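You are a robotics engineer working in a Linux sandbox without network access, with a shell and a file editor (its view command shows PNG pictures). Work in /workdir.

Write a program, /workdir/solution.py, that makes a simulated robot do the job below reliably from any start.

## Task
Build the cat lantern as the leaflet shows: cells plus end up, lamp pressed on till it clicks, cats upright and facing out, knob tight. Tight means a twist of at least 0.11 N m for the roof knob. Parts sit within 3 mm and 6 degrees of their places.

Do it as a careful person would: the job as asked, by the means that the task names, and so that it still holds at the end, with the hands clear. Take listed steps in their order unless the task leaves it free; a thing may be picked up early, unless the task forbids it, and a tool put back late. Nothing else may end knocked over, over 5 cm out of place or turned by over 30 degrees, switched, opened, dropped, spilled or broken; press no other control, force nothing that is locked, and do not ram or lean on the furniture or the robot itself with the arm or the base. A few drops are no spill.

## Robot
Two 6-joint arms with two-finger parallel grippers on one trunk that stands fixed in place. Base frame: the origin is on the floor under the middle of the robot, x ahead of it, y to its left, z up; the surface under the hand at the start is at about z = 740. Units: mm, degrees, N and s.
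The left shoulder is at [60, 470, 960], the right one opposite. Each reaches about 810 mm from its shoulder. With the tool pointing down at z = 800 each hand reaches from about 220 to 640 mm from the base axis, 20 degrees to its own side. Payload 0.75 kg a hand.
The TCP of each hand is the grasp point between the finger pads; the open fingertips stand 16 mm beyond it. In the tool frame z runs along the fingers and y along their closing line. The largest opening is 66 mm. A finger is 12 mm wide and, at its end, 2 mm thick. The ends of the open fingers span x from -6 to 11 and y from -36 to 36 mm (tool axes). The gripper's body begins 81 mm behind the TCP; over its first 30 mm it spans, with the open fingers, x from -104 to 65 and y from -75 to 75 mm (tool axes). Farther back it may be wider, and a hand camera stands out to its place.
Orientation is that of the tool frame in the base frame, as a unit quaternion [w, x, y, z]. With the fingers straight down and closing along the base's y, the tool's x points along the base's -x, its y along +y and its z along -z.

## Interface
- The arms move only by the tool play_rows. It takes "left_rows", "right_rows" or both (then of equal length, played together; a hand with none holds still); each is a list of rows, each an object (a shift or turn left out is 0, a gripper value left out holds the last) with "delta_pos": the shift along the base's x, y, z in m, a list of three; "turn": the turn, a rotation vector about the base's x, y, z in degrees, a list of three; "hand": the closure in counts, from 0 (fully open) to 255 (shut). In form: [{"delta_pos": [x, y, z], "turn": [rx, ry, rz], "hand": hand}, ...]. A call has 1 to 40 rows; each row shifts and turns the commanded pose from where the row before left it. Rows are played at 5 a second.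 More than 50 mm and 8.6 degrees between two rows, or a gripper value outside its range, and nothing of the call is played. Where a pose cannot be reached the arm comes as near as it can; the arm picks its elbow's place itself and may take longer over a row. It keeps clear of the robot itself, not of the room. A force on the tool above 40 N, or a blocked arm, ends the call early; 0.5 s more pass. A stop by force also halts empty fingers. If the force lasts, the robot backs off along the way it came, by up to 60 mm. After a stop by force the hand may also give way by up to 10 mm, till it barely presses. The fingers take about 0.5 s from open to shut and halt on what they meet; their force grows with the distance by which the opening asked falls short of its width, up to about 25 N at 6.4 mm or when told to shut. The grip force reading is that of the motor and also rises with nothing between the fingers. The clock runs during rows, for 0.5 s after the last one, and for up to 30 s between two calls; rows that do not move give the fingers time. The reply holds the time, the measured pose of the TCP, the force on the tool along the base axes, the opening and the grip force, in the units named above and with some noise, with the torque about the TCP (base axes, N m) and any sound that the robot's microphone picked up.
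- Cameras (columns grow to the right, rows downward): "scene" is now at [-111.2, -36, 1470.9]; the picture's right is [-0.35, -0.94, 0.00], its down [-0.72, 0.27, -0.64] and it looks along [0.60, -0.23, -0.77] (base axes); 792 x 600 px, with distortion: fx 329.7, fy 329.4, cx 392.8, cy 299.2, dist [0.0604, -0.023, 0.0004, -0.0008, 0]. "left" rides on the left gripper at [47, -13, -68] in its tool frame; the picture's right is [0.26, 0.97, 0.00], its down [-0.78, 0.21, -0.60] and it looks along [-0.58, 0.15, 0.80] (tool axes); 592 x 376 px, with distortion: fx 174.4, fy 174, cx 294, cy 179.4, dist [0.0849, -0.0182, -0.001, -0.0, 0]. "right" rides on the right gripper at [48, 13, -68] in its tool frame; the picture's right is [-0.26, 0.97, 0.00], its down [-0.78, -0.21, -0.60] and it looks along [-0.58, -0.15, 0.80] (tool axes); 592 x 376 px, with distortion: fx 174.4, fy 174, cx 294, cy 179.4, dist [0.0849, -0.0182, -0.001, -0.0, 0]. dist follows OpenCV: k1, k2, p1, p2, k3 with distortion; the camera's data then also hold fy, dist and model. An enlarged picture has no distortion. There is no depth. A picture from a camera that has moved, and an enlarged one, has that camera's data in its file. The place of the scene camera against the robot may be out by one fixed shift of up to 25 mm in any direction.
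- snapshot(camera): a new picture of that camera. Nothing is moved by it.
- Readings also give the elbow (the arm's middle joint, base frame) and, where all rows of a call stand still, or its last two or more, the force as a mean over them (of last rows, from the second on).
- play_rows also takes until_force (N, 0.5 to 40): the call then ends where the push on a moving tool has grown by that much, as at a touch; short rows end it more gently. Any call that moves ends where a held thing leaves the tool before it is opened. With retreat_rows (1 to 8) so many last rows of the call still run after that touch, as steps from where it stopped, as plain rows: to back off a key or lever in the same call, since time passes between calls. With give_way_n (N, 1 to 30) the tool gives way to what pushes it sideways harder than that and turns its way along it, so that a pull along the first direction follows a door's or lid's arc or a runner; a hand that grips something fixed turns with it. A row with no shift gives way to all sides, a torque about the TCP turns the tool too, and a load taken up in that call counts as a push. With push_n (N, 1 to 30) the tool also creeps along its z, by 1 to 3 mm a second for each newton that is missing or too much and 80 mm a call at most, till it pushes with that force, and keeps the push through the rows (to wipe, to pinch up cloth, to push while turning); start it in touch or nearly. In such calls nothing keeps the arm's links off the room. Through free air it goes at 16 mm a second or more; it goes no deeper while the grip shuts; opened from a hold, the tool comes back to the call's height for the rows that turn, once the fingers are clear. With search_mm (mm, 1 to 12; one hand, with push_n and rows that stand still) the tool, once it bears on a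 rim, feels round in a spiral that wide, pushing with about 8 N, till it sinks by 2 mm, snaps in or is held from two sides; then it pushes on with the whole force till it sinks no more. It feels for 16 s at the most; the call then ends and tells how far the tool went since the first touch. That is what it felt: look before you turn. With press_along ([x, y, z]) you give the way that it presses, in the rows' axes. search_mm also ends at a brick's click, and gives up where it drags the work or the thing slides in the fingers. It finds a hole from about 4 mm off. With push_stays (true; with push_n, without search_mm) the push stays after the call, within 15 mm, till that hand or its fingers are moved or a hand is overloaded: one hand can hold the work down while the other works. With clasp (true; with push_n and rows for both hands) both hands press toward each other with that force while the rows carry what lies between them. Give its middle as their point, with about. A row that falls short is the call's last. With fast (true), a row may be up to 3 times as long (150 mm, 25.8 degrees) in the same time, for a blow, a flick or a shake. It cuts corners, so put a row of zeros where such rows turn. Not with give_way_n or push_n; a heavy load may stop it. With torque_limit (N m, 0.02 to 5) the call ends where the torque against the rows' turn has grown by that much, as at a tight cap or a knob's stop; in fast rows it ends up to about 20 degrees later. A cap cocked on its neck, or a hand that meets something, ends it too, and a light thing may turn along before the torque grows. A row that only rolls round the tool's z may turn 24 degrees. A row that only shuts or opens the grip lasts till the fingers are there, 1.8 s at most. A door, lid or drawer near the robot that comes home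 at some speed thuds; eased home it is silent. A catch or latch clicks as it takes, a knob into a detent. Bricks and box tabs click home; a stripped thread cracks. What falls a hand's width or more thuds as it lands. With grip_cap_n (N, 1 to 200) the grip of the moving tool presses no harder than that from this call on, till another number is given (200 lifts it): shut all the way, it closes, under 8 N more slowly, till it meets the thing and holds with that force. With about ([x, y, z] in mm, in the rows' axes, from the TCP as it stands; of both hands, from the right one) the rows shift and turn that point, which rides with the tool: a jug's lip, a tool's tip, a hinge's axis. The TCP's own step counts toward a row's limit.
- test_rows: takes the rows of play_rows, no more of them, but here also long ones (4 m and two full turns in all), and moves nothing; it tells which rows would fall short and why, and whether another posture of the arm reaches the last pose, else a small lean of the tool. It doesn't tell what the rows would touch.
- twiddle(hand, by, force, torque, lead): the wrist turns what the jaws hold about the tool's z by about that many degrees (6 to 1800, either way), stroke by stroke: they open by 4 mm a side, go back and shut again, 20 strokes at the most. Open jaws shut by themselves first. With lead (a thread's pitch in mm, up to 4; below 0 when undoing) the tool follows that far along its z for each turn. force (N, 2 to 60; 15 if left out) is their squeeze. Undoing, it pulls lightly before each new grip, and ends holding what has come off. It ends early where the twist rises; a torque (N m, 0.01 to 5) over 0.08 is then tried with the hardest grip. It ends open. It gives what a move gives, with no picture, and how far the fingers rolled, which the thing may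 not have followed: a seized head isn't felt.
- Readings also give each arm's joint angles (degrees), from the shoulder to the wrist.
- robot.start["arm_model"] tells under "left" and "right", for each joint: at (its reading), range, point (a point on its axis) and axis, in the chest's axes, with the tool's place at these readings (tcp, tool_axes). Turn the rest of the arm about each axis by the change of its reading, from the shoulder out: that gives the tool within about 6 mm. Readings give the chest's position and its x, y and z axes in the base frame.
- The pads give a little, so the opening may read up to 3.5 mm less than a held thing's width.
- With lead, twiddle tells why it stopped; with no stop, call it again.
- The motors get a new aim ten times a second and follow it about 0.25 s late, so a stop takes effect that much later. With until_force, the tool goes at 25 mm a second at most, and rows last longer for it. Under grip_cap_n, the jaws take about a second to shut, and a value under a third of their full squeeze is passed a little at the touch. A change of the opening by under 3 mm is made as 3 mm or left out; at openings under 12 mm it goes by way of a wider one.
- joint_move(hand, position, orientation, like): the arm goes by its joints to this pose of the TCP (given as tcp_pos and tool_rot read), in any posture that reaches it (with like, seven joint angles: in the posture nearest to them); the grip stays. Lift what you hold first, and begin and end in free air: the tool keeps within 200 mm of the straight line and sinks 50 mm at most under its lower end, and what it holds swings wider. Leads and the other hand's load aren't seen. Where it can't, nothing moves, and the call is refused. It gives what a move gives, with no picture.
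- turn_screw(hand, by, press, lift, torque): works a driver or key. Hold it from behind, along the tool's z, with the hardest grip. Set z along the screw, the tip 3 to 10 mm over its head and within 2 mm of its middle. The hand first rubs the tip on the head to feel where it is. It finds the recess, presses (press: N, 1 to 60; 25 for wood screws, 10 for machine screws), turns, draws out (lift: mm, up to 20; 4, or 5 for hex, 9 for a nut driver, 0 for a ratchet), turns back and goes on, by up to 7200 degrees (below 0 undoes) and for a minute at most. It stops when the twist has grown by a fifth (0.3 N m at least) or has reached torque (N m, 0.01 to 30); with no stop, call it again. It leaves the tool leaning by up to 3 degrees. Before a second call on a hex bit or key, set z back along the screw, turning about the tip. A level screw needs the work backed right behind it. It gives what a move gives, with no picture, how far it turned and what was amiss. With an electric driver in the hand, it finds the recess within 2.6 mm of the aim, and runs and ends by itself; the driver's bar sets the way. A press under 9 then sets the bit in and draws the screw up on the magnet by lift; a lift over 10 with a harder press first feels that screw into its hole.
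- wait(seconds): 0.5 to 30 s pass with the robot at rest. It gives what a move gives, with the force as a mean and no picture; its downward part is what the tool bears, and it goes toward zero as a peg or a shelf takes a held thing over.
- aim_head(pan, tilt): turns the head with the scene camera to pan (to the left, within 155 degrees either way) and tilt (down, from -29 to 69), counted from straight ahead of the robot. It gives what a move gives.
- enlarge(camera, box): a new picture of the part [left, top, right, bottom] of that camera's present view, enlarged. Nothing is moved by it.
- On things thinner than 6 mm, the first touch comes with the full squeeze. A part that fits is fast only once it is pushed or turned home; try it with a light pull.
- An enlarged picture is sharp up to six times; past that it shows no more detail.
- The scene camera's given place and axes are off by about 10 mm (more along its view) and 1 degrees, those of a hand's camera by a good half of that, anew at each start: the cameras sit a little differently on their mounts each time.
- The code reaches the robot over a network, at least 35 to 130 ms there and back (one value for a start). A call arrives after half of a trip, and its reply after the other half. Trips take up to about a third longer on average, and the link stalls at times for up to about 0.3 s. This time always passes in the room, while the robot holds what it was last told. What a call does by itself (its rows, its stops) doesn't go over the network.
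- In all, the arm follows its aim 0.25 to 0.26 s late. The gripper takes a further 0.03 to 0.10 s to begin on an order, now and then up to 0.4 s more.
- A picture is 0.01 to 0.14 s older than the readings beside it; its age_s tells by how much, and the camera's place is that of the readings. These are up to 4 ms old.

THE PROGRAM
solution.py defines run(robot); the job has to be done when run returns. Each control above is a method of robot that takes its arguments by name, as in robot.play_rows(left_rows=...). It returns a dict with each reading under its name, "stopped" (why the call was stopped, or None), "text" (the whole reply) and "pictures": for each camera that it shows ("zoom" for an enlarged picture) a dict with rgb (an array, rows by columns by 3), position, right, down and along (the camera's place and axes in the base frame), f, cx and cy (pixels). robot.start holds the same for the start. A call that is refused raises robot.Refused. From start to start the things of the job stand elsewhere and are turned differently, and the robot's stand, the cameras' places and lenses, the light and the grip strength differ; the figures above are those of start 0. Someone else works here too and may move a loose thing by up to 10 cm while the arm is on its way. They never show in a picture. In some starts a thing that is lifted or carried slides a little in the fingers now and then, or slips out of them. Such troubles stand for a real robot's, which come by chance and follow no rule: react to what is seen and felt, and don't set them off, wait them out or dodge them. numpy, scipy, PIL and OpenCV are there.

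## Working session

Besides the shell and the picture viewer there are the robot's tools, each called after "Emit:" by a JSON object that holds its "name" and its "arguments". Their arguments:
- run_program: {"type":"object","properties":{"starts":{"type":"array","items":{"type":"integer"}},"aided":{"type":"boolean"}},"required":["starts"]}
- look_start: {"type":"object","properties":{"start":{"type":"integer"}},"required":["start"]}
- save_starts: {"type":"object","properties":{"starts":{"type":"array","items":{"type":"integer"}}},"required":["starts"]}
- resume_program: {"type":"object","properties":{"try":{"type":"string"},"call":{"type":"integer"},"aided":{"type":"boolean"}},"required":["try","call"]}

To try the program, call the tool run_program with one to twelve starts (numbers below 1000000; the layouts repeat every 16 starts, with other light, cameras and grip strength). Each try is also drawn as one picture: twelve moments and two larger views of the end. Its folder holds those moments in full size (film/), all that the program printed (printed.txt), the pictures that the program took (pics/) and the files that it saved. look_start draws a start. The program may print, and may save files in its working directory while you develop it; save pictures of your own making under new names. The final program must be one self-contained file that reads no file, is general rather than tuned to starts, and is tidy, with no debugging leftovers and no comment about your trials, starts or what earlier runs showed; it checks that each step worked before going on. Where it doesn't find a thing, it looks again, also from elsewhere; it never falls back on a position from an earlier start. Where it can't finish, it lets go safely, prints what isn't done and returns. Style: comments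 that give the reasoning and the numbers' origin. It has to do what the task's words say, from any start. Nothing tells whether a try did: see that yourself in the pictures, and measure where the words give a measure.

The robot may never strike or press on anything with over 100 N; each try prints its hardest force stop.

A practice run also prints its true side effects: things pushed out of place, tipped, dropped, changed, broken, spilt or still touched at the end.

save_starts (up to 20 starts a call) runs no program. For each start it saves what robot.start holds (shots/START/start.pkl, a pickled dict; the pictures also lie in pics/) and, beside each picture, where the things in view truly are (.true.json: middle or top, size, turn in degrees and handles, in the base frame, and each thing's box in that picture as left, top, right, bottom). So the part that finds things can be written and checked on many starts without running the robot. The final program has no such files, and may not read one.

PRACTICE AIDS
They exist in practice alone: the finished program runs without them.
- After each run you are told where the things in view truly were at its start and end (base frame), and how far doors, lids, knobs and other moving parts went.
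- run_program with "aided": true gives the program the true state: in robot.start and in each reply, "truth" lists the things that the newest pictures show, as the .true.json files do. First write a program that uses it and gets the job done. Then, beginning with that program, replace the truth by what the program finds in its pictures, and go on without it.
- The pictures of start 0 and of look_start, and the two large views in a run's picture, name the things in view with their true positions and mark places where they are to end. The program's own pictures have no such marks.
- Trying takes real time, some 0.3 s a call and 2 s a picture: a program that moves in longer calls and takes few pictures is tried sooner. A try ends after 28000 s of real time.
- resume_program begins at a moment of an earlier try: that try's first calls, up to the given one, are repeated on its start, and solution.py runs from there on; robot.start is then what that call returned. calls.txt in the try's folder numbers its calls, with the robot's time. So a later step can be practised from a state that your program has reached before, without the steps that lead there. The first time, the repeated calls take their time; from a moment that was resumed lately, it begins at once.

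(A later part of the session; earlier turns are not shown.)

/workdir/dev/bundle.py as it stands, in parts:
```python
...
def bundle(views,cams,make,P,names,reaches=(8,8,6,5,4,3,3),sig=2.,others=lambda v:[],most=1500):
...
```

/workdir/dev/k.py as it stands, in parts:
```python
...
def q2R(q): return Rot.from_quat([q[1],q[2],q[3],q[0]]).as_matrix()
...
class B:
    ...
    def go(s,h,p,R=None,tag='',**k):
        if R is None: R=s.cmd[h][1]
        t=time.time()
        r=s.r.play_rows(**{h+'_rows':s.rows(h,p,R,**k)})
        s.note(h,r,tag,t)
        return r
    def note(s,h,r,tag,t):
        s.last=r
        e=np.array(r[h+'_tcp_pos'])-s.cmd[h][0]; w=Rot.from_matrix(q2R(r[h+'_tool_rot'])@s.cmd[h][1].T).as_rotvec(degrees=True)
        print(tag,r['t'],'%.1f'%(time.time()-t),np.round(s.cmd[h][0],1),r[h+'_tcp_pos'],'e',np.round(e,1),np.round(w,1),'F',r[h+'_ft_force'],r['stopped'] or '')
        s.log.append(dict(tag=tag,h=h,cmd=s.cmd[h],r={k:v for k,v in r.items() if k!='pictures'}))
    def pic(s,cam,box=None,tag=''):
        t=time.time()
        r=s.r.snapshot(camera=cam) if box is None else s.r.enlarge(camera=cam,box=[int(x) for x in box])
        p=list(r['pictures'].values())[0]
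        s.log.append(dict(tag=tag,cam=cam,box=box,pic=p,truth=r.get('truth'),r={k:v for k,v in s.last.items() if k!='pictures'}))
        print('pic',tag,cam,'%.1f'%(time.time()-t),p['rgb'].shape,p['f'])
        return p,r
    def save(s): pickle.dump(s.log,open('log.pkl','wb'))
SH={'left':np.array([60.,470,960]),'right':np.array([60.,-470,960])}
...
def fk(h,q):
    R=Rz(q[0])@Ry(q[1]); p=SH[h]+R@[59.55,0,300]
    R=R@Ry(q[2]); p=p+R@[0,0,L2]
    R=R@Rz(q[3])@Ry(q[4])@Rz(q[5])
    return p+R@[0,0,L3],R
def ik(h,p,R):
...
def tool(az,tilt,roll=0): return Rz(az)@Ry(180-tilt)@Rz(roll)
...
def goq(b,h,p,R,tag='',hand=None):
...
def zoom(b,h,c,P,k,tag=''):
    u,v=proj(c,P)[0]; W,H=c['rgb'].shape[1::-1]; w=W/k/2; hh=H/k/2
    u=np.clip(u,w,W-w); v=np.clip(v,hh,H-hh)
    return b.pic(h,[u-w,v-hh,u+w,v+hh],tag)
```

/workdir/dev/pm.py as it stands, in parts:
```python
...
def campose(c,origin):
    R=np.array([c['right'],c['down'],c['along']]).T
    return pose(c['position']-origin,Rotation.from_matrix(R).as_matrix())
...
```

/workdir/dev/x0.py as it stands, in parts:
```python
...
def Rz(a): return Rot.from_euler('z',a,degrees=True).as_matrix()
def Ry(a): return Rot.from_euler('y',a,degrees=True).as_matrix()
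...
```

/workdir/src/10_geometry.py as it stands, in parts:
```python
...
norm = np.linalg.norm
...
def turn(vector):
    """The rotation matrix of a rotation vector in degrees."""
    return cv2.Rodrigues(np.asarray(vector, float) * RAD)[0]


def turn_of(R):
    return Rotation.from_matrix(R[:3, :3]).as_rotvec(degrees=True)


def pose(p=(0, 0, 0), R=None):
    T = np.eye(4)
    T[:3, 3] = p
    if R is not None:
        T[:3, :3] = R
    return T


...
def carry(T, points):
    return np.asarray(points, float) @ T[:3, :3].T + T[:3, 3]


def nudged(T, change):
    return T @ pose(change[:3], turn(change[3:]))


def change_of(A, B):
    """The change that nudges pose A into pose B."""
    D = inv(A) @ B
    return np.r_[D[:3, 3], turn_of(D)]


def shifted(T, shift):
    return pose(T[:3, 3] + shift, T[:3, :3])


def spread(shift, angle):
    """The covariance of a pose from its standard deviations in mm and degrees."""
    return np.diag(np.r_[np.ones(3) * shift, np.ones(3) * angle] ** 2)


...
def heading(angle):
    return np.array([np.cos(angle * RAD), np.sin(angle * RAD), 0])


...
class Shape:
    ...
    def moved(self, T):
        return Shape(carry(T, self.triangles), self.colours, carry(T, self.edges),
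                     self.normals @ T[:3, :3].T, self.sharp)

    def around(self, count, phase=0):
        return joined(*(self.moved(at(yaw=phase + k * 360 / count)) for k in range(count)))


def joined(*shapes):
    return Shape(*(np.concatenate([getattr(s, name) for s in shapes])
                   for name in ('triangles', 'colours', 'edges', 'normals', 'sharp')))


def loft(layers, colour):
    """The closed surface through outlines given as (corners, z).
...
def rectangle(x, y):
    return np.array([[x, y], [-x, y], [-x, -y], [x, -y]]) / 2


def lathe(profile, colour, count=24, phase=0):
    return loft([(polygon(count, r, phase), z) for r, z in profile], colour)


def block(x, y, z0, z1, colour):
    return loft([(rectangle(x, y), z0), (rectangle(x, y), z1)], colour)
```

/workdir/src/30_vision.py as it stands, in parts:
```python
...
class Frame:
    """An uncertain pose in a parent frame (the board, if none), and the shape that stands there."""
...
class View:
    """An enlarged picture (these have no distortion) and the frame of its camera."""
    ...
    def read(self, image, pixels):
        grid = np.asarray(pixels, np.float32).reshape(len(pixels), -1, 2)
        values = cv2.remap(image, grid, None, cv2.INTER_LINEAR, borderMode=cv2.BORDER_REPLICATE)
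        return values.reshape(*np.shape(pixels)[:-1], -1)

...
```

View /workdir/pics/a.png

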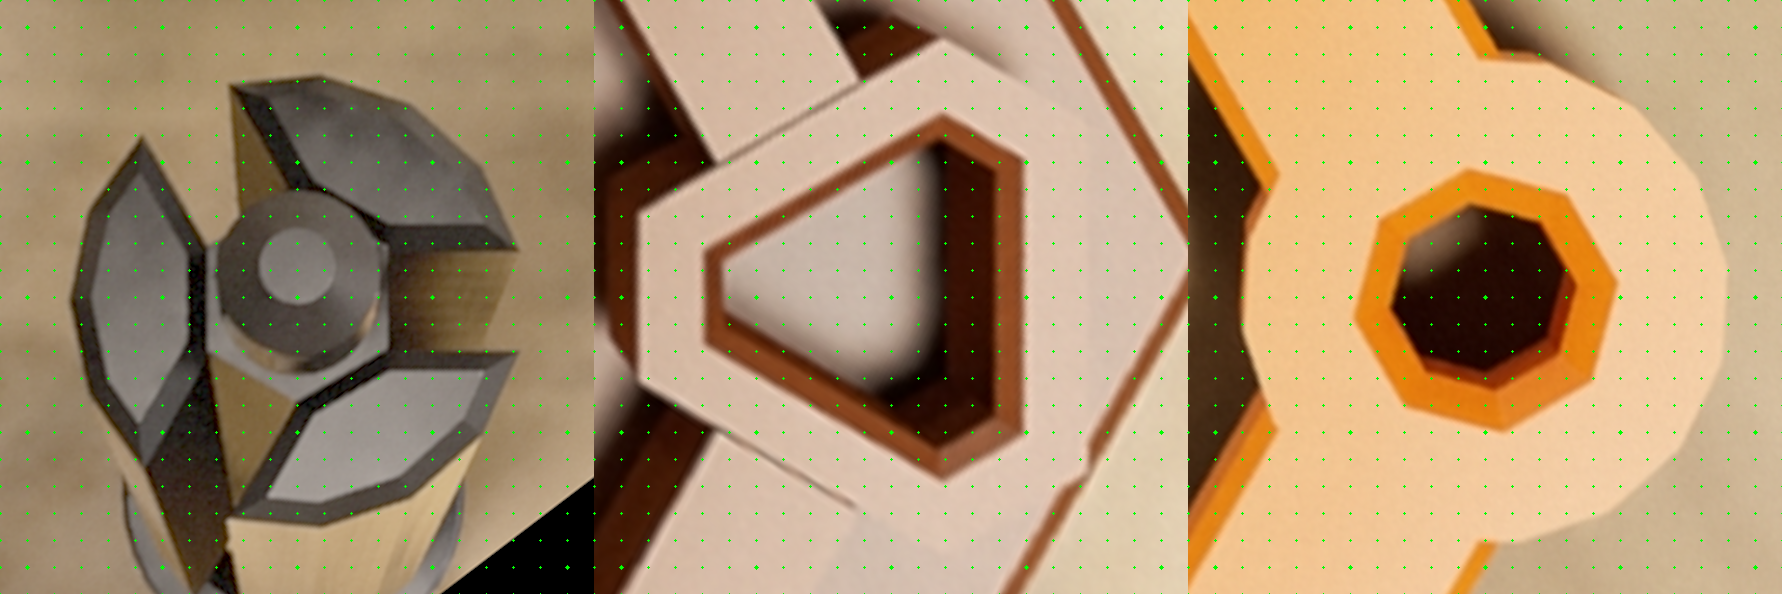

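```bash
cd /workdir
cat dev/k.py > solution.py; cat >> solution.py <<'E'
import cv2, io, contextlib
def run(robot):
    buf=io.StringIO()
    with contextlib.redirect_stdout(buf): b=work(robot)
    open('out.txt','w').write(buf.getvalue())
    for l in b.log:
        if 'pic' in l: l['pic']=dict(l['pic'],rgb=cv2.imencode('.jpg',l['pic']['rgb'],[cv2.IMWRITE_JPEG_QUALITY,97,cv2.IMWRITE_JPEG_SAMPLING_FACTOR,cv2.IMWRITE_JPEG_SAMPLING_FACTOR_444])[1]); l['truth']=None
    b.save()
def work(robot):
    b=B(robot)
    post=min([t['centre'] for t in robot.start['truth'] if t['name']=='corner post'])
    O=np.array([post[0]+8,post[1]-122,754.])
    b.log.append(dict(tag='origin',O=O))
    rng=np.random.default_rng(int(post[0]+post[1]))
    home={'left':([300,560,1080],tool(20,0)),'right':([300,-560,1080],tool(-20,0))}
    for h in home: goq(b,h,*home[h])
    def look(h,P,k,tag):
        r=b.last; R=q2R(r[h+'_tool_rot']); p=np.array(r[h+'_tcp_pos']); c0=robot.start['pictures'][h]
        R0=q2R(robot.start[h+'_tool_rot']); D=R@R0.T
        c=dict(c0,position=p+D@(c0['position']-robot.start[h+'_tcp_pos']),right=D@c0['right'],down=D@c0['down'],along=D@c0['along'])
        return zoom(b,h,c,P,k,tag)
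    for h in ('right','left'):
        sg=1 if h=='right' else -1
        T=[[0,0,20],[0,0,20],[66,-170,10],[20,150,40]] if h=='right' else [[0,0,20],[20,150,40],[40,280,40],[0,230,30]]
        cand=[]
        while len(cand)<26:
            P=O+T[rng.integers(4)]; d=P-SH[h]; az=np.degrees(np.arctan2(d[1],d[0]))+rng.uniform(-55,55)
            R=tool(az,rng.uniform(0,50),rng.choice([0,0,0,0,60,-60,120,-120])+rng.uniform(-25,25))
            al=np.array([-.58,-.15*sg,.8])+[rng.uniform(0,.4),0,0]; al/=np.linalg.norm(al)
            p=P-R@(np.array([48,13*sg,-68])+al*rng.uniform(170,270))
            q=ik(h,p,R)
            if q is None or q[2]<22 or q[4]<20 or q[4]>115 or abs(q[3])>100 or abs(q[5])>160 or q[1]>65 or p[2]<895 or p[0]>O[0]+70 or p[0]<240: continue
            if (p+R@[-104,0,-100])[2]<900: continue
            cand.append((P,p,R,q))
        q=ik(h,*b.cmd[h])
        while cand:
            i=int(np.argmin([np.abs(c[3]-q).max() for c in cand])); P,p,R,q1=cand.pop(i)
            mid=fk(h,(q+q1)/2)
            if mid[0][2]<890 or mid[0][0]>O[0]+100: goq(b,h,b.cmd[h][0]*[1,1,0]+[-40,0,960],b.cmd[h][1]); 
            goq(b,h,p,R,'cal'); q=q1
            look(h,P,2,'cal')
        # friction steps
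        P=O+([0,0,20] if h=='right' else [20,150,40]); d=P-SH[h]; az=np.degrees(np.arctan2(d[1],d[0]))
        R=tool(az,30); p=P+[0,0,60]-R[:,2]*70
        goq(b,h,p+[0,0,30],R); goq(b,h,p,R,'f0'); look(h,P,3,'f0')
        if h=='right':
            t=time.time(); b.note(h,robot.wait(seconds=2),'wait',t); look(h,P,3,'wait')
            for ax in (np.cross([0,0,1],d)/np.linalg.norm(d[:2]),np.array([0,0,1.]),d*[1,1,0]/np.linalg.norm(d[:2])):
                for s in [2,2,2,2,2,-2,-2,-2,-2,-2,-2,-2,2,2]:
                    p=p+ax*s; b.go(h,p,R,'step'); look(h,P,3,'step')
        goq(b,h,O+[-70,-sg*60+(0 if h=='right' else 60),130],tool(az,0))
        for g in (0,64,128,192,230,255,0):
            b.go(h,b.cmd[h][0],hand=g,n=4,tag='grip'); print(b.last[h+'_gripper_width'],b.last[h+'_finger_force'])
            b.pic(h,[0,0,592,376],'fing%d'%g); b.pic(h,[176,70,412,220],'fingz%d'%g)
        goq(b,h,*home[h])
    return b
E
sed -i 's/^        print(.pic.,tag.*//' solution.py
```

```text
(no output)
```

Emit:
{"name": "run_program", "arguments": {"starts": [10,7], "aided": true}}

```text
start 10: the program ran to its end; ended at 209 s after 245 calls; force stops 0; side effects: none; picture: runs/005_start10/film.png
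truly, at the start (base frame, mm): alkaline cell middle [349.0, 317.0, 779.0], turned -146.0 degrees; alkaline cell middle [284.0, 209.0, 779.0], turned -177.0 degrees; alkaline cell middle [287.0, 61.0, 779.0], turned 7.0 degrees; lamp diffuser middle [265.0, -49.0, 763.0], turned -47.0 degrees; corner post middle [382.0, 142.0, 801.0], turned -90.0 degrees; corner post middle [382.0, 92.0, 801.0], turned -90.0 degrees; corner post middle [437.0, 142.0, 801.0], turned -90.0 degrees; corner post middle [437.0, 92.0, 801.0], turned -90.0 degrees; corner post middle [492.0, 142.0, 801.0], turned -90.0 degrees; corner post middle [492.0, 92.0, 801.0], turned -90.0 degrees; cat panel middle [383.0, 295.0, 789.0], turned -90.0 degrees; cat panel middle [383.0, 215.0, 789.0], turned -90.0 degrees; cat panel middle [438.0, 295.0, 789.0], turned -90.0 degrees; cat panel middle [438.0, 215.0, 789.0], turned -90.0 degrees; cat panel middle [493.0, 295.0, 789.0], turned -90.0 degrees; cat panel middle [493.0, 215.0, 789.0], turned -90.0 degrees
truly, at the end (base frame, mm): alkaline cell middle [349.0, 317.0, 779.0], turned -146.0 degrees; alkaline cell middle [284.0, 209.0, 779.0], turned -177.0 degrees; alkaline cell middle [287.0, 61.0, 779.0], turned 7.0 degrees; lamp diffuser middle [265.0, -49.0, 763.0], turned -47.0 degrees; corner post middle [382.0, 142.0, 801.0], turned -90.0 degrees; corner post middle [382.0, 92.0, 801.0], turned -90.0 degrees; corner post middle [437.0, 142.0, 801.0], turned -90.0 degrees; corner post middle [437.0, 92.0, 801.0], turned -90.0 degrees; corner post middle [492.0, 142.0, 801.0], turned -90.0 degrees; corner post middle [492.0, 92.0, 801.0], turned -90.0 degrees; cat panel middle [383.0, 295.0, 789.0], turned -90.0 degrees; cat panel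 middle [383.0, 215.0, 789.0], turned -90.0 degrees; cat panel middle [438.0, 295.0, 789.0], turned -90.0 degrees; cat panel middle [438.0, 215.0, 789.0], turned -90.0 degrees; cat panel middle [493.0, 295.0, 789.0], turned -90.0 degrees; cat panel middle [493.0, 215.0, 789.0], turned -90.0 degrees

start 7: the program ran to its end; ended at 191 s after 244 calls; force stops 0; side effects: none; picture: runs/005_start7/film.png
truly, at the start (base frame, mm): alkaline cell middle [325.0, 148.0, 765.0], turned 14.0 degrees; alkaline cell middle [398.0, 53.0, 779.0], turned 69.0 degrees; alkaline cell middle [279.0, -60.0, 747.0], turned 87.0 degrees; lamp diffuser middle [348.0, -216.0, 763.0], turned 142.0 degrees; corner post middle [432.0, -58.0, 801.0], turned -90.0 degrees; corner post middle [432.0, -108.0, 801.0], turned -90.0 degrees; corner post middle [487.0, -58.0, 801.0], turned -90.0 degrees; corner post middle [487.0, -108.0, 801.0], turned -90.0 degrees; corner post middle [542.0, -58.0, 801.0], turned -90.0 degrees; corner post middle [542.0, -108.0, 801.0], turned -90.0 degrees; cat panel middle [433.0, 95.0, 789.0], turned -90.0 degrees; cat panel middle [433.0, 15.0, 789.0], turned -90.0 degrees; cat panel middle [488.0, 95.0, 789.0], turned -90.0 degrees; cat panel middle [488.0, 15.0, 789.0], turned -90.0 degrees; cat panel middle [543.0, 95.0, 789.0], turned -90.0 degrees; cat panel middle [543.0, 15.0, 789.0], turned -90.0 degrees
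truly, at the end (base frame, mm): alkaline cell middle [325.0, 148.0, 765.0], turned 14.0 degrees; alkaline cell middle [398.0, 53.0, 779.0], turned 69.0 degrees; alkaline cell middle [279.0, -60.0, 747.0], turned 87.0 degrees; lamp diffuser middle [348.0, -216.0, 763.0], turned 142.0 degrees; corner post middle [432.0, -58.0, 801.0], turned -90.0 degrees; corner post middle [432.0, -108.0, 801.0], turned -90.0 degrees; corner post middle [487.0, -58.0, 801.0], turned -90.0 degrees; corner post middle [487.0, -108.0, 801.0], turned -90.0 degrees; corner post middle [542.0, -58.0, 801.0], turned -90.0 degrees; corner post middle [542.0, -108.0, 801.0], turned -90.0 degrees; cat panel middle [433.0, 95.0, 789.0], turned -90.0 degrees; cat panel middle [433.0, 15.0, 789.0], turned -90.0 degrees; cat panel middle [488.0, 95.0, 789.0], turned -90.0 degrees; cat panel middle [488.0, 15.0, 789.0], turned -90.0 degrees; cat panel middle [543.0, 95.0, 789.0], turned -90.0 degrees; cat panel middle [543.0, 15.0, 789.0], turned -90.0 degrees
```

```bash
cd /workdir/dev; cat > ld.py <<'E'
from bundle import *
import k as K
def load(run):
    L=pickle.load(open(f'/workdir/runs/{run}/log.pkl','rb'))
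    for l in L:
        if 'pic' in l and l['pic']['rgb'].ndim<3: l['pic']['rgb']=cv2.imdecode(l['pic']['rgb'],1)
    return L
def rq(l,h): return K.ik(h,l['r'][h+'_tcp_pos'],K.q2R(l['r'][h+'_tool_rot']))
np.set_printoptions(precision=2,suppress=True,linewidth=200)
E
cat > a1.py <<'E'
from ld import *
L=load('005_start10')
print('joint error read - commanded')
qp=None
for l in L:
    if 'cmd' in l and l['h']=='right' and l['tag'] in('cal','f0','wait','step'):
        h=l['h']; qc=K.ik(h,*l['cmd']); q=rq(l,h)
        print(l['tag'],'qc',qc.round(1),'err',q-qc,'dp',(l['r'][h+'_tcp_pos']-l['cmd'][0]).round(1), 'mv',np.sign(qc-qp).astype(int) if qp is not None and l['tag']=='cal' else '')
        qp=qc
E
python3 a1.py | awk 'NR<15 || NR>27'; grep -A1 "^grip" ../runs/005_start10/out.txt | grep -v "^grip" | tr '\n' ';'
```

```text
joint error read - commanded
cal qc [31.7 27.4 92.1 50.2 59.6 19.1] err [-0.06 -1.23  1.45 -0.05 -0.26  0.1 ] dp [-4.1 -3.7  2.7] mv 
cal qc [50.8 30.7 85.9 45.1 30.4  2.5] err [ 0.06 -0.65  0.95  0.87  0.22 -0.01] dp [-4.4 -1.9  1. ] mv [ 1  1 -1 -1 -1 -1]
cal qc [ 49.   12.6 108.   12.7  39.  -38.1] err [-0.55  1.03 -0.94  2.13  1.92 -1.73] dp [-1.7  0.3 -3.9] mv [-1 -1  1 -1  1 -1]
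cal qc [ 56.6  21.7  88.   -4.9  62.9 -22.1] err [-0.57 -0.18 -0.34  1.69  1.34 -1.67] dp [-2.  -2.3  2.4] mv [ 1  1 -1 -1  1  1]
cal qc [ 69.9  12.6 107.1 -33.9  47.9 -32.1] err [-0.69  0.79 -1.41  3.15  2.   -3.19] dp [-0.1 -2.4 -3. ] mv [ 1 -1  1 -1 -1 -1]
cal qc [ 59.5  17.4  98.9 -16.   48.3 -58.2] err [-0.34 -0.21 -0.9   1.92  2.57 -1.99] dp [-2.7 -3.3  3.5] mv [-1  1 -1  1  1 -1]
cal qc [ 46.7  19.3  94.1  15.9  52.3 -62.2] err [-0.5  -0.18 -0.55  0.74  2.4  -0.9 ] dp [-2.5 -3.7  3.4] mv [-1  1 -1  1  1 -1]
cal qc [ 41.9  20.1  93.1  18.   57.1 -73.6] err [-0.71  0.01 -0.74  0.83  2.68 -0.38] dp [-1.9 -4.3  3.4] mv [-1  1 -1  1  1 -1]
cal qc [  46.6   23.2   87.6   -1.5   54.7 -105.1] err [-0.32  0.64 -1.84  0.75  3.75 -0.4 ] dp [-2.  -3.2  1.9] mv [ 1  1 -1 -1 -1 -1]
cal qc [  60.9   43.3   58.6  -15.6   51.9 -107.3] err [-0.1   0.81 -1.95  1.37  3.99 -1.25] dp [-3.2 -4.7 -2.5] mv [ 1  1 -1 -1 -1 -1]
cal qc [ 53.   37.6  57.7   4.7  67.9 -76. ] err [-0.25  2.84 -2.6   0.79  3.43 -0.5 ] dp [ -1.9  -1.9 -16. ] mv [-1 -1 -1  1  1  1]
cal qc [ 55.1  48.3  39.7  10.6  76.4 -53.6] err [-0.43  1.26 -2.34  0.92  2.75 -0.56] dp [-0.3 -2.6 -1. ] mv [ 1  1 -1  1  1  1]
cal qc [ 53.6  49.6  42.4  10.1  76.6 -42.2] err [-0.34  0.49 -1.86  1.14  2.46 -0.47] dp [-1.7 -1.4  4.9] mv [-1  1  1 -1  1  1]
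f0 qc [ 53.1  19.9 101.1  -0.   29.   -0. ] err [-0.41 -1.05  0.11  2.7   1.   -2.81] dp [-2.3 -1.3  7.1] mv 
wait qc [ 53.1  19.9 101.1  -0.   29.   -0. ] err [-0.38 -0.92  0.03  2.54  1.12 -2.61] dp [-2.3 -1.4  6.2] mv 
step qc [ 53.4  19.9 101.1  -0.3  29.    0.5] err [-0.67 -0.81  0.01  2.83  1.03 -3.11] dp [-0.5 -2.4  5.5] mv 
step qc [ 53.7  19.9 101.1  -0.6  29.    1. ] err [-0.64 -0.84  0.14  2.77  0.91 -2.94] dp [-0.8 -2.6  5.2] mv 
step qc [ 54.   19.9 101.1  -0.9  29.    1.5] err [-0.67 -0.83  0.14  2.73  0.9  -2.78] dp [-0.5 -2.8  5.1] mv 
step qc [ 54.2  19.9 101.1  -1.1  29.1   1.9] err [-0.73 -0.83  0.15  2.81  0.87 -2.91] dp [-0.1 -3.1  5. ] mv 
step qc [ 54.5  19.9 101.1  -1.4  29.1   2.4] err [-0.68 -0.78  0.15  2.77  0.82 -2.84] dp [-0.3 -2.8  4.7] mv 
step qc [ 54.2  19.9 101.1  -1.1  29.1   1.9] err [-0.45 -0.64  0.05  2.68  0.89 -2.64] dp [-1.8 -1.5  3.9] mv 
step qc [ 54.   19.9 101.1  -0.9  29.    1.5] err [-0.29 -0.69  0.05  2.38  0.98 -2.42] dp [-2.7 -1.1  4.2] mv 
step qc [ 53.7  19.9 101.1  -0.6  29.    1. ] err [-0.29 -0.68  0.12  2.63  0.88 -2.7 ] dp [-3.1 -0.9  3.9] mv 
step qc [ 53.4  19.9 101.1  -0.3  29.    0.5] err [-0.42 -0.66  0.1   2.75  0.89 -2.92] dp [-2.3 -1.4  3.8] mv 
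step qc [ 53.1  19.9 101.1   0.   29.   -0. ] err [-0.33 -0.61  0.07  2.65  0.88 -2.76] dp [-2.7 -0.9  3.6] mv 
step qc [ 52.9  19.9 101.1   0.3  29.   -0.5] err [-0.26 -0.66  0.14  2.57  0.88 -2.63] dp [-3.3 -0.8  3.7] mv 
step qc [ 52.6  19.9 101.1   0.6  29.   -1. ] err [-0.18 -0.63  0.13  2.49  0.86 -2.48] dp [-3.7 -0.4  3.5] mv 
step qc [ 52.9  19.9 101.1   0.3  29.   -0.5] err [-0.49 -0.62  0.16  2.75  0.81 -2.88] dp [-1.9 -1.8  3.3] mv 
step qc [ 53.1  19.9 101.1   0.   29.   -0. ] err [-0.68 -0.63  0.17  2.82  0.8  -2.87] dp [-0.6 -2.8  3.3] mv 
step qc [ 53.1  19.7 101.    0.   29.4   0. ] err [-0.64 -0.43  0.35  2.79  0.42 -2.8 ] dp [-0.9 -2.7  1.1] mv 
step qc [ 53.1  19.5 100.8   0.   29.7  -0. ] err [-0.64 -0.2   0.39  2.75  0.68 -2.81] dp [-1.7 -3.7 -1.7] mv 
step qc [ 53.1  19.3 100.7   0.   30.    0. ] err [-0.58 -0.04  0.53  2.49  0.42 -2.56] dp [-1.9 -3.8 -3.6] mv 
step qc [ 53.1  19.1 100.6   0.   30.3  -0. ] err [-0.57  0.11  0.42  2.46  0.38 -2.52] dp [-1.6 -3.3 -4.2] mv 
step qc [ 53.1  18.9 100.4   0.   30.7   0. ] err [-0.59  0.35  0.27  2.58  0.67 -2.72] dp [-1.8 -3.4 -5.8] mv 
step qc [ 53.1  19.1 100.6   0.   30.3  -0. ] err [-0.59  0.11  0.21  2.69  0.81 -2.79] dp [-1.9 -3.2 -3.6] mv 
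step qc [ 53.1  19.3 100.7   0.   30.    0. ] err [-0.52 -0.03 -0.09  2.64  1.   -2.7 ] dp [-1.5 -1.9 -0.8] mv 
step qc [ 53.1  19.5 100.8   0.   29.7  -0. ] err [-0.54 -0.22 -0.13  2.72  0.97 -2.83] dp [-1.1 -1.5  1.3] mv 
step qc [ 53.1  19.7 101.    0.   29.4   0. ] err [-0.49 -0.43  0.03  2.55  0.89 -2.56] dp [-1.5 -1.8  2.2] mv 
step qc [ 53.1  19.9 101.1   0.   29.   -0. ] err [-0.53 -0.65  0.09  2.77  0.64 -2.84] dp [-1.  -1.3  4.3] mv 
step qc [ 53.1  20.  101.2   0.   28.7   0. ] err [-0.5  -0.85  0.08  2.45  0.8  -2.57] dp [-0.9 -1.6  5.9] mv 
step qc [ 53.1  20.2 101.4   0.   28.4   0. ] err [-0.47 -0.82  0.08  2.5   0.77 -2.7 ] dp [-1.1 -1.4  5.6] mv 
step qc [ 53.1  20.  101.2   0.   28.7   0. ] err [-0.47 -0.62  0.27  2.5   0.38 -2.7 ] dp [-1.2 -1.5  3.3] mv 
step qc [ 53.1  19.9 101.1   0.   29.   -0. ] err [-0.47 -0.37  0.28  2.57  0.48 -2.74] dp [-1.7 -1.9  0.9] mv 
step qc [ 53.1  20.2 100.6  -0.   29.2   0. ] err [-0.47 -0.72  0.78  2.56  0.33 -2.74] dp [-2.9 -3.5  1.2] mv 
step qc [ 53.1  20.5 100.1  -0.   29.4   0. ] err [-0.48 -0.7   0.62  2.55  0.47 -2.73] dp [-2.5 -3.2  1.8] mv 
step qc [53.1 20.8 99.5 -0.  29.6  0. ] err [-0.46 -0.88  0.86  2.52  0.4  -2.69] dp [-3.2 -3.9  2. ] mv 
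step qc [53.1 21.1 99.  -0.  29.8  0. ] err [-0.55 -0.79  0.74  2.88  0.49 -3.02] dp [-2.9 -3.7  1.8] mv 
step qc [53.1 21.5 98.5 -0.  30.   0. ] err [-0.5  -0.77  0.65  2.71  0.46 -2.84] dp [-2.7 -3.1  2.3] mv 
step qc [53.1 21.1 99.  -0.  29.8  0. ] err [-0.51 -0.44  0.1   2.72  0.67 -2.86] dp [-1.4 -1.5  2.3] mv 
step qc [53.1 20.8 99.5 -0.  29.6  0. ] err [-0.53 -0.1  -0.04  2.73  0.75 -2.84] dp [-1.1 -1.5 -0. ] mv 
step qc [ 53.1  20.5 100.1  -0.   29.4   0. ] err [-0.53  0.19 -0.01  2.75  0.68 -2.87] dp [-1.3 -1.7 -2.7] mv 
step qc [ 53.1  20.2 100.6  -0.   29.2   0. ] err [-0.53  0.56 -0.24  2.86  0.93 -3.01] dp [-1.4 -1.5 -5. ] mv 
step qc [ 53.1  19.9 101.1   0.   29.   -0. ] err [-0.49  0.8  -0.19  2.75  0.79 -2.9 ] dp [-1.6 -1.5 -7.2] mv 
step qc [ 53.1  19.5 101.6  -0.   28.8   0. ] err [-0.5   0.82  0.05  2.65  0.69 -2.79] dp [-2.1 -2.6 -8.7] mv 
step qc [ 53.1  19.2 102.1  -0.   28.6   0. ] err [-0.47  0.81 -0.11  2.62  0.86 -2.74] dp [-2.  -2.1 -7.9] mv 
step qc [ 53.1  19.5 101.6  -0.   28.8   0. ] err [-0.45  0.43  0.55  2.55  0.46 -2.73] dp [-3.3 -3.8 -7.9] mv 
step qc [ 53.1  19.9 101.1   0.   29.   -0. ] err [-0.5   0.1   0.94  2.7   0.25 -2.89] dp [-3.9 -4.9 -7. ] mv 
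66.0 0.0;49.0 0.0;33.0 0.2;16.0 0.0;6.0 0.1;0.0 25.2;66.0 0.1;--;66.0 0.1;49.0 0.2;33.0 0.1;16.0 0.1;6.0 0.1;0.0 25.5;65.9 0.0;
```

```bash
cd /workdir/dev; cat > ../src/20_shapes.py <<'E'
# ---------------------------------------------------------------- the kit
# Sizes are measured in enlarged pictures of the parts, to about 0.1 mm.  The board's frame has
# its origin on the board under the middle of the lantern's base, x away from the robot, z up.

BROWN, GREY, BLACK, WOOD = (150, 80, 50), (70, 65, 65), (25, 20, 18), (215, 180, 115)
CREAM, ORANGE, STEEL, WHITE = (215, 200, 175), (245, 150, 40), (170, 160, 150), (240, 235, 230)
BLUE, GOLD, AMBER, YELLOW = (40, 40, 110), (210, 160, 50), (235, 170, 100), (240, 220, 100)

BOARD_X, BOARD_Y, TABLE_Z = 135, 369, -14    # half sizes; the table lies one board's thickness lower
CORNER = 54.0                                # from the lantern's middle to a post
SILL = 20.6                                  # height of the sockets and of the sills between them
CUP = 15.5                                   # from the middle to a cell's cup
POST_HOLDERS = [(-7.8 + 55 * i, 122 + 50 * j) for i in range(3) for j in range(2)]
PANEL_RACKS = [(-7.8 + 55 * i, 245 + 80 * j) for i in range(3) for j in range(2)]
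CELL_RINGS = [(-88, 245 + 45 * i) for i in range(3)]
FRAME_REST = (66, -170, 9)


def triangle(flat, apex):
    """A triangle with cut corners, one of them toward -x, by its sides' distances from the middle."""
    y = (apex - flat / 2) / np.sin(60 * RAD)
    return np.array([turn(Z * 120 * k) @ [flat, side * y, 0] for k in range(3) for side in (-1, 1)])[:, :2]


def rib(bevel):
    """The outline of one of a post's three ribs, which lies toward -x between two grooves."""
    radius, groove = 8.5 - bevel, 1.85 + bevel
    lip = np.arcsin(groove / radius) / RAD
    outer = [radius * heading(a) for a in np.linspace(120 + lip, 240 - lip, 5)]
    return np.array(outer + [turn(Z * 240) @ [3.3, -groove, 0], turn(Z * 120) @ [3.3, groove, 0]])[:, :2]


BASE = joined(
    lathe([(69, 0), (69, 7.1), (68, 8)], BROWN, 6, 30),
    block(6, 42, 8, SILL - 0.1, BROWN).moved(at(CORNER * np.cos(30 * RAD))).around(6),
    loft([(triangle(7.25, 9.25), 8), (triangle(7.25, 9.25), SILL), (triangle(4.95, 6.95), SILL),
          (triangle(4.05, 6.05), SILL - 1.2), (triangle(4.05, 6.05), 8.5)], BROWN).moved(at(CORNER)).around(6, 30),
    lathe([(9.47, 8), (9.47, 26.5), (8.4, 26.5), (7.45, 25.5), (7.45, 8.5)], BROWN).moved(at(CUP)).around(3),
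    lathe([(4, 8), (4, 65.5), (3, 66.6)], STEEL, 16))
BOARD = joined(
    block(2 * BOARD_X, 2 * BOARD_Y, TABLE_Z, 0, WOOD),
    block(8.8, 27.6, 0, 7.6, GREY).moved(at(63.4)).around(3),
    *(lathe([(10.4, 0), (10.4, 12.6), (8.3, 12.6), (8.3, 0.5)], GREY, 16).moved(at(*p)) for p in CELL_RINGS),
    *(lathe([(9.9, 0), (9.9, 12.5), (7.5, 12.5), (7.5, 0.5)], GREY, 16).moved(at(*p)) for p in POST_HOLDERS),
    *(loft([(rectangle(10.6, 54.7), 0), (rectangle(10.6, 54.7), 12), (rectangle(4, 47.7), 12),
            (rectangle(4, 47.7), 0.5)], GREY).moved(at(*p)) for p in PANEL_RACKS))
POST = joined(
    loft([(triangle(2.7, 4.7), 0), (triangle(3.7, 5.7), 1), (triangle(3.7, 5.7), 11.5)], BLACK),
    loft([(rib(0), 11.5), (rib(0), 83.2), (rib(0.9), 84.2)], BLACK).around(3),
    lathe([(3.8, 11.5), (3.8, 84.2)], BLACK, 6, 30),
    lathe([(2.95, 84.2), (2.95, 89.4), (1.35, 91)], BLACK, 12))
PANEL = block(3, 46.5, 0, 70.7, CREAM)
FRAME = joined(
    block(10, 38.5, 0.8, 7.7, ORANGE).moved(at(CORNER * np.cos(30 * RAD))).around(6),
    lathe([(9.05, 0.8), (9.05, 8), (4.7, 8), (3.4, 6.7), (3.4, 1)], ORANGE, 16).moved(at(CORNER)).around(6, 30))
E
cat >> ld.py <<'E'
exec(open('/workdir/src/20_shapes.py').read())
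def static():
    return [Frame(at(),shape=BASE),Frame(at(),shape=BOARD),Frame(at(*FRAME_REST),shape=FRAME)]+[Frame(at(*p,1,-90),shape=POST) for p in POST_HOLDERS]+[Frame(at(*p,.3)@pose(R=turn(Y*2.3)),shape=PANEL) for p in PANEL_RACKS]
E
cat > a2.py <<'E'
from ld import *
S=static(); out={}
for run in ('005_start10','005_start7'):
    L=load(run); O=L[0]['O']; rows=[]
    for i,l in enumerate(L):
        if 'pic' in l and l['tag'] in('cal','f0','wait','step'):
            h=l['cam']; T0=campose(l['pic'],O); cam=Frame(T0,spread(7,2.5)); v=View(l['pic'],cam)
            r=fit([v],S,[cam],[]); cam.cov=spread(4,1); r=fit([v],S,[cam],[])
            rows.append(dict(i=i,h=h,tag=l['tag'],T0=T0,T=cam.T,cov=r[2][0],ag=r[0],q=rq(l,h),r=l['r'],O=O))
            if l['tag']=='cal' and run=='005_start10' and len(rows)%2: print(h,rows[-1]['q'].round(0),'%.2f'%r[0],(cam.T-T0)[:3,3].round(1),turn_of(cam.T@inv(T0)).round(1))
    out[run]=rows
    print(run,np.sort([r['ag'] for r in rows if r['tag']=='cal']))
pickle.dump(out,open('cal.pkl','wb'))
rows=[r for r in out['005_start10'] if r['tag']!='cal' and r['h']=='right']
c2t=inv(pose(rows[0]['T0'][:3,3],rows[0]['T0'][:3,:3]))@pose(np.array(rows[0]['r']['right_tcp_pos'])-rows[0]['O'])
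for r in rows[::2]: print(r['tag'],carry(r['T0'],c2t[:3,3]).round(1),(carry(r['T'],c2t[:3,3])-carry(r['T0'],c2t[:3,3])).round(2),turn_of(r['T']@inv(r['T0'])).round(2))
E
python3 a2.py
```

```text
right [32. 26. 94. 50. 59. 19.] 0.71 [ 1.5  4.8 13.5] [-0.4  2.7 -4.9]
right [ 48.  14. 107.  15.  41. -40.] 0.65 [-11.4  -1.7   4.6] [ 1.9  1.7 -5.5]
right [ 69.  13. 106. -31.  50. -35.] 0.62 [-9.7 -6.9  1.7] [ 3.4  1.4 -4.8]
right [ 46.  19.  94.  17.  55. -63.] 0.70 [-9.  -5.8  5. ] [ 1.5  1.8 -5.4]
right [  46.   24.   86.   -1.   59. -106.] 0.54 [ -2.4 -10.4   3.6] [ 2.3  1.2 -5.2]
right [ 53.  40.  55.   5.  71. -77.] 0.67 [-5.5 -9.2  3.3] [ 2.   1.8 -5. ]
right [ 53.  50.  41.  11.  79. -43.] 0.67 [-9.7 -5.9  5.1] [ 1.6  1.6 -5. ]
right [ 64.  12. 104. -13.  42.  41.] 0.60 [-11.1   7.1   4.9] [ 2.7  1.5 -5.2]
right [55. 14. 99. 13. 50. 43.] 0.54 [-5.8  9.2  9.9] [ 1.2  1.6 -5.6]
right [58. 39. 60. -2. 77. 55.] 0.59 [-6.5 10.1  6.6] [ 1.5  0.2 -5.2]
right [59. 37. 63. -9. 72. 99.] 0.77 [ 0.7 10.6  8.2] [ 1.8  0.6 -5.2]
right [ 62.  53.  37.  -4.  89. 104.] 0.71 [ 1.7 10.5  8. ] [ 1.2  0.5 -5. ]
right [ 60.  34.  78.  -8.  30. 137.] 0.77 [ 5.3  2.3 13.3] [ 2.7  3.  -4.5]
left [-25.   3. 111. -29.  58. -44.] 0.71 [-0.7 -0.6 -0.4] [-0.3 -1.   2.6]
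left [-50.  23.  83.   1.  69. -49.] 0.66 [-2.1 -3.2 -0.5] [-1.6 -1.3  1.7]
left [-60.   4. 115.  17.  45. -43.] 0.55 [-3.8 -4.4  0.2] [-2.3 -0.6  1.2]
left [-41.   1. 119.  10.  49. -21.] 0.69 [-2.3 -3.2 -1.2] [-1.9 -1.4  1.4]
left [-45.   1. 124.  10.  38.  32.] 0.65 [-3.8 -3.8 -0.7] [-2.1 -0.8  1.4]
left [-55.  30.  73.  -3.  74.  26.] 0.65 [-4.3 -4.3 -1.4] [-1.5 -0.9  1.9]
left [-50.  38.  59.   1.  82.  73.] 0.63 [-3.9 -3.6 -0. ] [-1.3 -0.8  1.7]
left [-69.  34.  75.  38.  49. 151.] 0.52 [-6.6 -0.9  0.6] [-2.3  0.3  0.4]
left [-53.  31.  68.   0.  79. -89.] 0.65 [-1.4 -3.3  0.3] [-1.4 -1.1  1.8]
left [ -56.   15.   96.   14.   64. -120.] 0.68 [-2.9 -2.4  1.7] [-1.8 -1.1  1.4]
left [ -45.   11.  104.    3.   43. -142.] 0.71 [-2.4 -1.   2.5] [-1.5 -0.8  1.7]
left [ -48.   40.   58.    3.   81. -142.] 0.67 [-2.  -1.7  1.1] [-1.1 -1.2  1.7]
left [ -60.   11.  112.   42.   56. -147.] 0.82 [-4.9 -3.   1.1] [-2.2 -0.6  0.6]
005_start10 [0.46 0.52 0.54 0.54 0.55 0.59 0.59 0.6  0.6  0.62 0.62 0.62 0.63 0.63 0.63 0.64 0.64 0.65 0.65 0.65 0.65 0.65 0.66 0.66 0.66 0.66 0.66 0.67 0.67 0.67 0.67 0.67 0.68 0.69 0.69 0.7  0.7  0.7  0.71
 0.71 0.71 0.71 0.72 0.73 0.73 0.73 0.74 0.75 0.77 0.77 0.78 0.82]
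005_start7 [0.44 0.48 0.49 0.49 0.49 0.51 0.55 0.55 0.55 0.56 0.57 0.57 0.58 0.59 0.6  0.6  0.6  0.61 0.61 0.61 0.61 0.62 0.62 0.63 0.64 0.64 0.64 0.65 0.65 0.65 0.66 0.66 0.67 0.67 0.67 0.68 0.68 0.7  0.7
 0.7  0.7  0.71 0.71 0.71 0.71 0.72 0.72 0.72 0.72 0.75 0.76 0.85]
f0 [-23.3 -29.3 147.7] [-8.11 -0.75  4.73] [ 2.66  1.93 -5.14]
step [-23.2 -29.6 145.9] [-8.23 -0.65  4.58] [ 2.69  1.93 -5.16]
step [-26.2 -27.5 145.3] [-8.35 -0.68  4.72] [ 2.69  1.91 -5.15]
step [-29.4 -25.1 145.1] [-8.26 -0.75  4.62] [ 2.69  1.96 -5.14]
step [-28.6 -26.  144.2] [-8.26 -0.56  4.77] [ 2.68  1.94 -5.15]
step [-24.9 -28.7 144. ] [-8.34 -0.48  4.81] [ 2.67  1.89 -5.17]
step [-22.7 -30.1 144.1] [-8.09 -0.93  4.51] [ 2.66  1.92 -5.15]
step [-21.4 -31.3 143.8] [-7.97 -0.85  4.61] [ 2.65  1.94 -5.17]
step [-22.1 -31.  143.5] [-7.96 -0.83  4.66] [ 2.71  1.89 -5.15]
step [-23.  -32.3 142.6] [-8.13 -0.69  4.9 ] [ 2.68  1.86 -5.17]
step [-22.9 -31.7 144.6] [-8.17 -0.64  4.83] [ 2.63  1.85 -5.2 ]
step [-22.8 -30.2 145.3] [-8.04 -0.85  4.96] [ 2.68  1.88 -5.18]
step [-22.6 -30.4 144.5] [-8.2  -0.74  4.64] [ 2.68  1.89 -5.17]
step [-21.8 -29.9 144.3] [-8.31 -0.59  4.75] [ 2.67  1.93 -5.13]
step [-22.2 -29.7 141.5] [-8.19 -1.01  4.82] [ 2.71  1.91 -5.17]
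step [-22.9 -30.4 141.4] [-8.09 -0.95  4.85] [ 2.72  1.87 -5.16]
step [-20.7 -27.6 142.4] [-8.08 -0.74  4.65] [ 2.67  1.94 -5.19]
step [-17.5 -23.5 142.8] [-8.18 -0.71  4.47] [ 2.68  1.96 -5.18]
step [-18.8 -24.8 140.3] [-8.01 -0.82  4.8 ] [ 2.67  1.91 -5.2 ]
step [-21.3 -28.5 135.3] [-8.19 -0.56  4.66] [ 2.62  1.84 -5.21]
step [-24.2 -32.4 131.6] [-8.35 -0.75  4.78] [ 2.61  1.77 -5.24]
step [-25.5 -34.1 132.6] [-8.14 -0.55  4.54] [ 2.64  1.79 -5.25]
```

```bash
cd /workdir/dev; cat > a3.py <<'E'
from ld import *
out=pickle.load(open('cal.pkl','rb'))
def links(h,q):
    R1=K.Rz(q[0]); R2=R1@K.Ry(q[1]); e=K.SH[h]+R2@[59.55,0,300]; R3=R2@K.Ry(q[2]); w=e+R3@[0,0,300]; R4=R3@K.Rz(q[3]); R5=R4@K.Ry(q[4]); R6=R5@K.Rz(q[5])
    T=pose(w+R6@[0,0,K.L3],R6)
    return T,np.array([K.SH[h],K.SH[h],e,w,w,w]),np.array([Z,R1@Y,R1@Y,R3@Z,R4@Y,R6@Z])
def grav(h,q):
    T,p,a=links(h,q); e,w=p[2],p[3]
    ms=[(1,.79,K.SH[h]+(e-K.SH[h])*.68),(2,.32,e+(w-e)*.35),(3,.41,e+(w-e)*.84),(4,.115,w+T[:3,2]*45),(5,.6,w+T[:3,2]*120-T[:3,0]*12)]
    return np.array([sum(m*9.81*np.cross((c-p[j])/1000,-Z)@a[j] for l,m,c in ms if l>=j) for j in range(6)])
from scipy.optimize import least_squares
for run,rows0 in out.items():
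  for h in('right','left'):
    rows=[r for r in rows0 if r['h']==h and r['tag']=='cal']; O=rows[0]['O']
    G=np.array([grav(h,r['q']) for r in rows]); Q=np.array([r['q'] for r in rows]); dq=np.sign(np.diff(Q,axis=0,prepend=Q[:1]))
    M0=inv(links(h,rows[0]['q'])[0])@shifted(rows[0]['T0'],O)
    for r in rows: r['q']=K.ik(h,*(lambda T:(T[:3,3],T[:3,:3]))(shifted(r['T0'],O)@inv(M0)))
    def model(x,i,use):
        r=rows[i]; q=r['q']+x[:6]+x[18:24]*G[i]*use[0]+x[24:30]*np.tanh(G[i]/.03)*use[1]+x[30:36]*dq[i]*use[2]+x[36:42]*(r['q']-Q.mean(0))/57*use[3]+use[4]*(x[42:48]*np.sin(r['q']*RAD)+x[48:54]*np.cos(r['q']*RAD))
        T=links(h,q)[0]
        B=pose(K.SH[h]); T=nudged(B,x[6:12])@inv(B)@T
        return nudged(T@M0,x[12:18])
    for use in [(0,0,0,0,0),(1,0,0,0,0),(1,1,0,0,0),(1,0,1,0,0),(1,0,0,1,0),(1,0,0,0,1),(1,1,1,1,0)]:
        pri=np.r_[[2]*6,[1.5]*3,[.3]*3,[5]*3,[.7]*3,[1]*6,[.5]*6,[.3]*6,[1]*6,[1]*12]
        def res(x,raw=False):
            e=np.array([change_of(shifted(r['T'],O)@pose([0,0,90]),model(x,i,use)@pose([0,0,90])) for i,r in enumerate(rows)])
            return e if raw else np.r_[(e/[.4,.4,.4,.12,.12,.12]).ravel(),x/pri]
        s=least_squares(res,np.zeros(54),loss='soft_l1',f_scale=2); e=res(s.x,True); x=s.x
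        print(run,h,use,'rms',e.std(0),'max',norm(e[:,:3],axis=1).max().round(1))
        if use in[(1,0,0,0,0),(1,1,1,1,0)]: print('    off',x[:6],'base',x[6:12],'mount',x[12:18],'\n    flex',x[18:24],*(['sign',x[24:30],'dir',x[30:36],'gain',x[36:42]] if use[1] else []))
E
python3 a3.py
```

```text
005_start10 right (0, 0, 0, 0, 0) rms [0.27 0.42 0.34 0.09 0.08 0.04] max 1.1
005_start10 right (1, 0, 0, 0, 0) rms [0.27 0.42 0.31 0.09 0.08 0.04] max 1.0
    off [-0.43  0.01 -0.46  1.09 -0.54  4.33] base [-3.66 -0.05  0.77 -0.13  0.2  -0.01] mount [ 3.51 -2.68 -8.13 -0.43 -0.22  0.22] 
    flex [ 0.   -0.02  0.04 -0.01 -0.08  0.17]
005_start10 right (1, 1, 0, 0, 0) rms [0.27 0.43 0.31 0.09 0.08 0.05] max 1.0
005_start10 right (1, 0, 1, 0, 0) rms [0.27 0.42 0.31 0.09 0.08 0.04] max 1.0
005_start10 right (1, 0, 0, 1, 0) rms [0.29 0.41 0.3  0.09 0.08 0.04] max 1.1
005_start10 right (1, 0, 0, 0, 1) rms [0.29 0.41 0.3  0.09 0.08 0.04] max 1.1
005_start10 right (1, 1, 1, 1, 0) rms [0.28 0.41 0.3  0.09 0.08 0.05] max 1.1
    off [-0.42 -0.65  0.22  1.11 -0.59  4.34] base [-3.52 -0.02  0.63 -0.12  0.16 -0.01] mount [ 3.49 -2.57 -8.37 -0.43 -0.22  0.22] 
    flex [-0.    0.08 -0.15 -0.13 -0.03 -0.02] sign [ 0.   -0.04  0.01  0.    0.01  0.01] dir [ 0.    0.01  0.01 -0.01  0.    0.  ] gain [-0.07 -0.52 -0.1  -0.04 -0.01  0.01]
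005_start10 left (0, 0, 0, 0, 0) rms [0.26 0.27 0.25 0.09 0.06 0.04] max 0.9
005_start10 left (1, 0, 0, 0, 0) rms [0.25 0.26 0.24 0.09 0.05 0.04] max 0.8
    off [-0.08 -0.08 -0.03 -0.04 -1.8  -1.68] base [-4.19  0.13 -0.8  -0.06 -0.14 -0.  ] mount [ 0.3   0.98 -0.04 -0.19 -0.02 -0.27] 
    flex [ 0.    0.01  0.1  -0.01 -0.19 -0.16]
005_start10 left (1, 1, 0, 0, 0) rms [0.25 0.26 0.24 0.09 0.05 0.04] max 0.8
005_start10 left (1, 0, 1, 0, 0) rms [0.25 0.26 0.24 0.09 0.05 0.04] max 0.8
005_start10 left (1, 0, 0, 1, 0) rms [0.25 0.26 0.25 0.08 0.06 0.04] max 0.8
005_start10 left (1, 0, 0, 0, 1) rms [0.25 0.26 0.24 0.08 0.05 0.03] max 0.8
005_start10 left (1, 1, 1, 1, 0) rms [0.24 0.25 0.25 0.08 0.06 0.03] max 0.8
    off [-0.08  0.1  -0.12 -0.02 -1.79 -1.68] base [-4.14  0.07 -0.87 -0.04 -0.12 -0.  ] mount [ 0.29  0.98 -0.06 -0.19 -0.02 -0.27] 
    flex [ 0.   -0.03  0.13  0.28 -0.26 -0.04] sign [ 0.    0.01 -0.01 -0.02 -0.   -0.03] dir [-0.    0.01  0.01 -0.01  0.01  0.  ] gain [ 0.01  0.19 -0.02  0.12 -0.07  0.  ]
005_start7 right (0, 0, 0, 0, 0) rms [0.37 0.47 0.34 0.17 0.11 0.07] max 1.5
005_start7 right (1, 0, 0, 0, 0) rms [0.38 0.47 0.3  0.17 0.11 0.07] max 1.5
    off [ 0.41 -0.03  0.17 -1.41  1.81 -0.81] base [ 6.31  1.15  1.81 -0.06  0.26  0.01] mount [-5.12 -0.54  2.9  -0.09 -0.12 -0.11] 
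    flex [-0.   -0.03 -0.01  0.23  0.13  0.14]
005_start7 right (1, 1, 0, 0, 0) rms [0.38 0.47 0.3  0.17 0.11 0.07] max 1.5
005_start7 right (1, 0, 1, 0, 0) rms [0.37 0.45 0.29 0.17 0.11 0.07] max 1.5
005_start7 right (1, 0, 0, 1, 0) rms [0.38 0.46 0.29 0.17 0.1  0.07] max 1.5
005_start7 right (1, 0, 0, 0, 1) rms [0.36 0.46 0.28 0.17 0.1  0.07] max 1.4
005_start7 right (1, 1, 1, 1, 0) rms [0.37 0.44 0.28 0.17 0.1  0.08] max 1.4
    off [ 0.39  0.07  0.38 -1.41  1.8  -0.82] base [ 6.29  1.3   1.69 -0.05  0.25  0.01] mount [-5.16 -0.51  2.81 -0.08 -0.12 -0.11] 
    flex [ 0.   -0.05 -0.08  0.2   0.11  0.01] sign [ 0.    0.    0.02 -0.02  0.01  0.02] dir [ 0.02  0.01  0.    0.01 -0.01  0.  ] gain [-0.04 -0.02 -0.16 -0.07 -0.15 -0.  ]
005_start7 left (0, 0, 0, 0, 0) rms [0.24 0.36 0.29 0.07 0.06 0.06] max 1.2
005_start7 left (1, 0, 0, 0, 0) rms [0.23 0.33 0.3  0.08 0.05 0.05] max 1.1
    off [-0.44 -0.06 -0.85  1.17 -1.44  1.43] base [-5.32  0.24 -0.54  0.03  0.37 -0.01] mount [ -0.31  -2.38 -10.32  -0.07  -0.05   0.18] 
    flex [-0.   -0.03  0.18 -0.11 -0.23 -0.21]
005_start7 left (1, 1, 0, 0, 0) rms [0.22 0.31 0.3  0.08 0.06 0.05] max 1.0
005_start7 left (1, 0, 1, 0, 0) rms [0.22 0.33 0.28 0.08 0.05 0.05] max 1.1
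005_start7 left (1, 0, 0, 1, 0) rms [0.22 0.33 0.29 0.08 0.05 0.05] max 1.1
005_start7 left (1, 0, 0, 0, 1) rms [0.22 0.31 0.28 0.08 0.05 0.05] max 1.0
005_start7 left (1, 1, 1, 1, 0) rms [0.22 0.31 0.28 0.09 0.06 0.05] max 1.0
    off [-0.46 -0.26 -0.65  1.16 -1.47  1.42] base [-5.17  0.34 -0.49  0.02  0.34 -0.01] mount [ -0.32  -2.43 -10.21  -0.07  -0.05   0.17] 
    flex [ 0.    0.    0.14 -0.26 -0.03  0.02] sign [ 0.   -0.02 -0.04  0.03 -0.01 -0.04] dir [-0.    0.01  0.01  0.    0.01  0.  ] gain [ 0.02 -0.1   0.02 -0.01  0.07 -0.  ]
```

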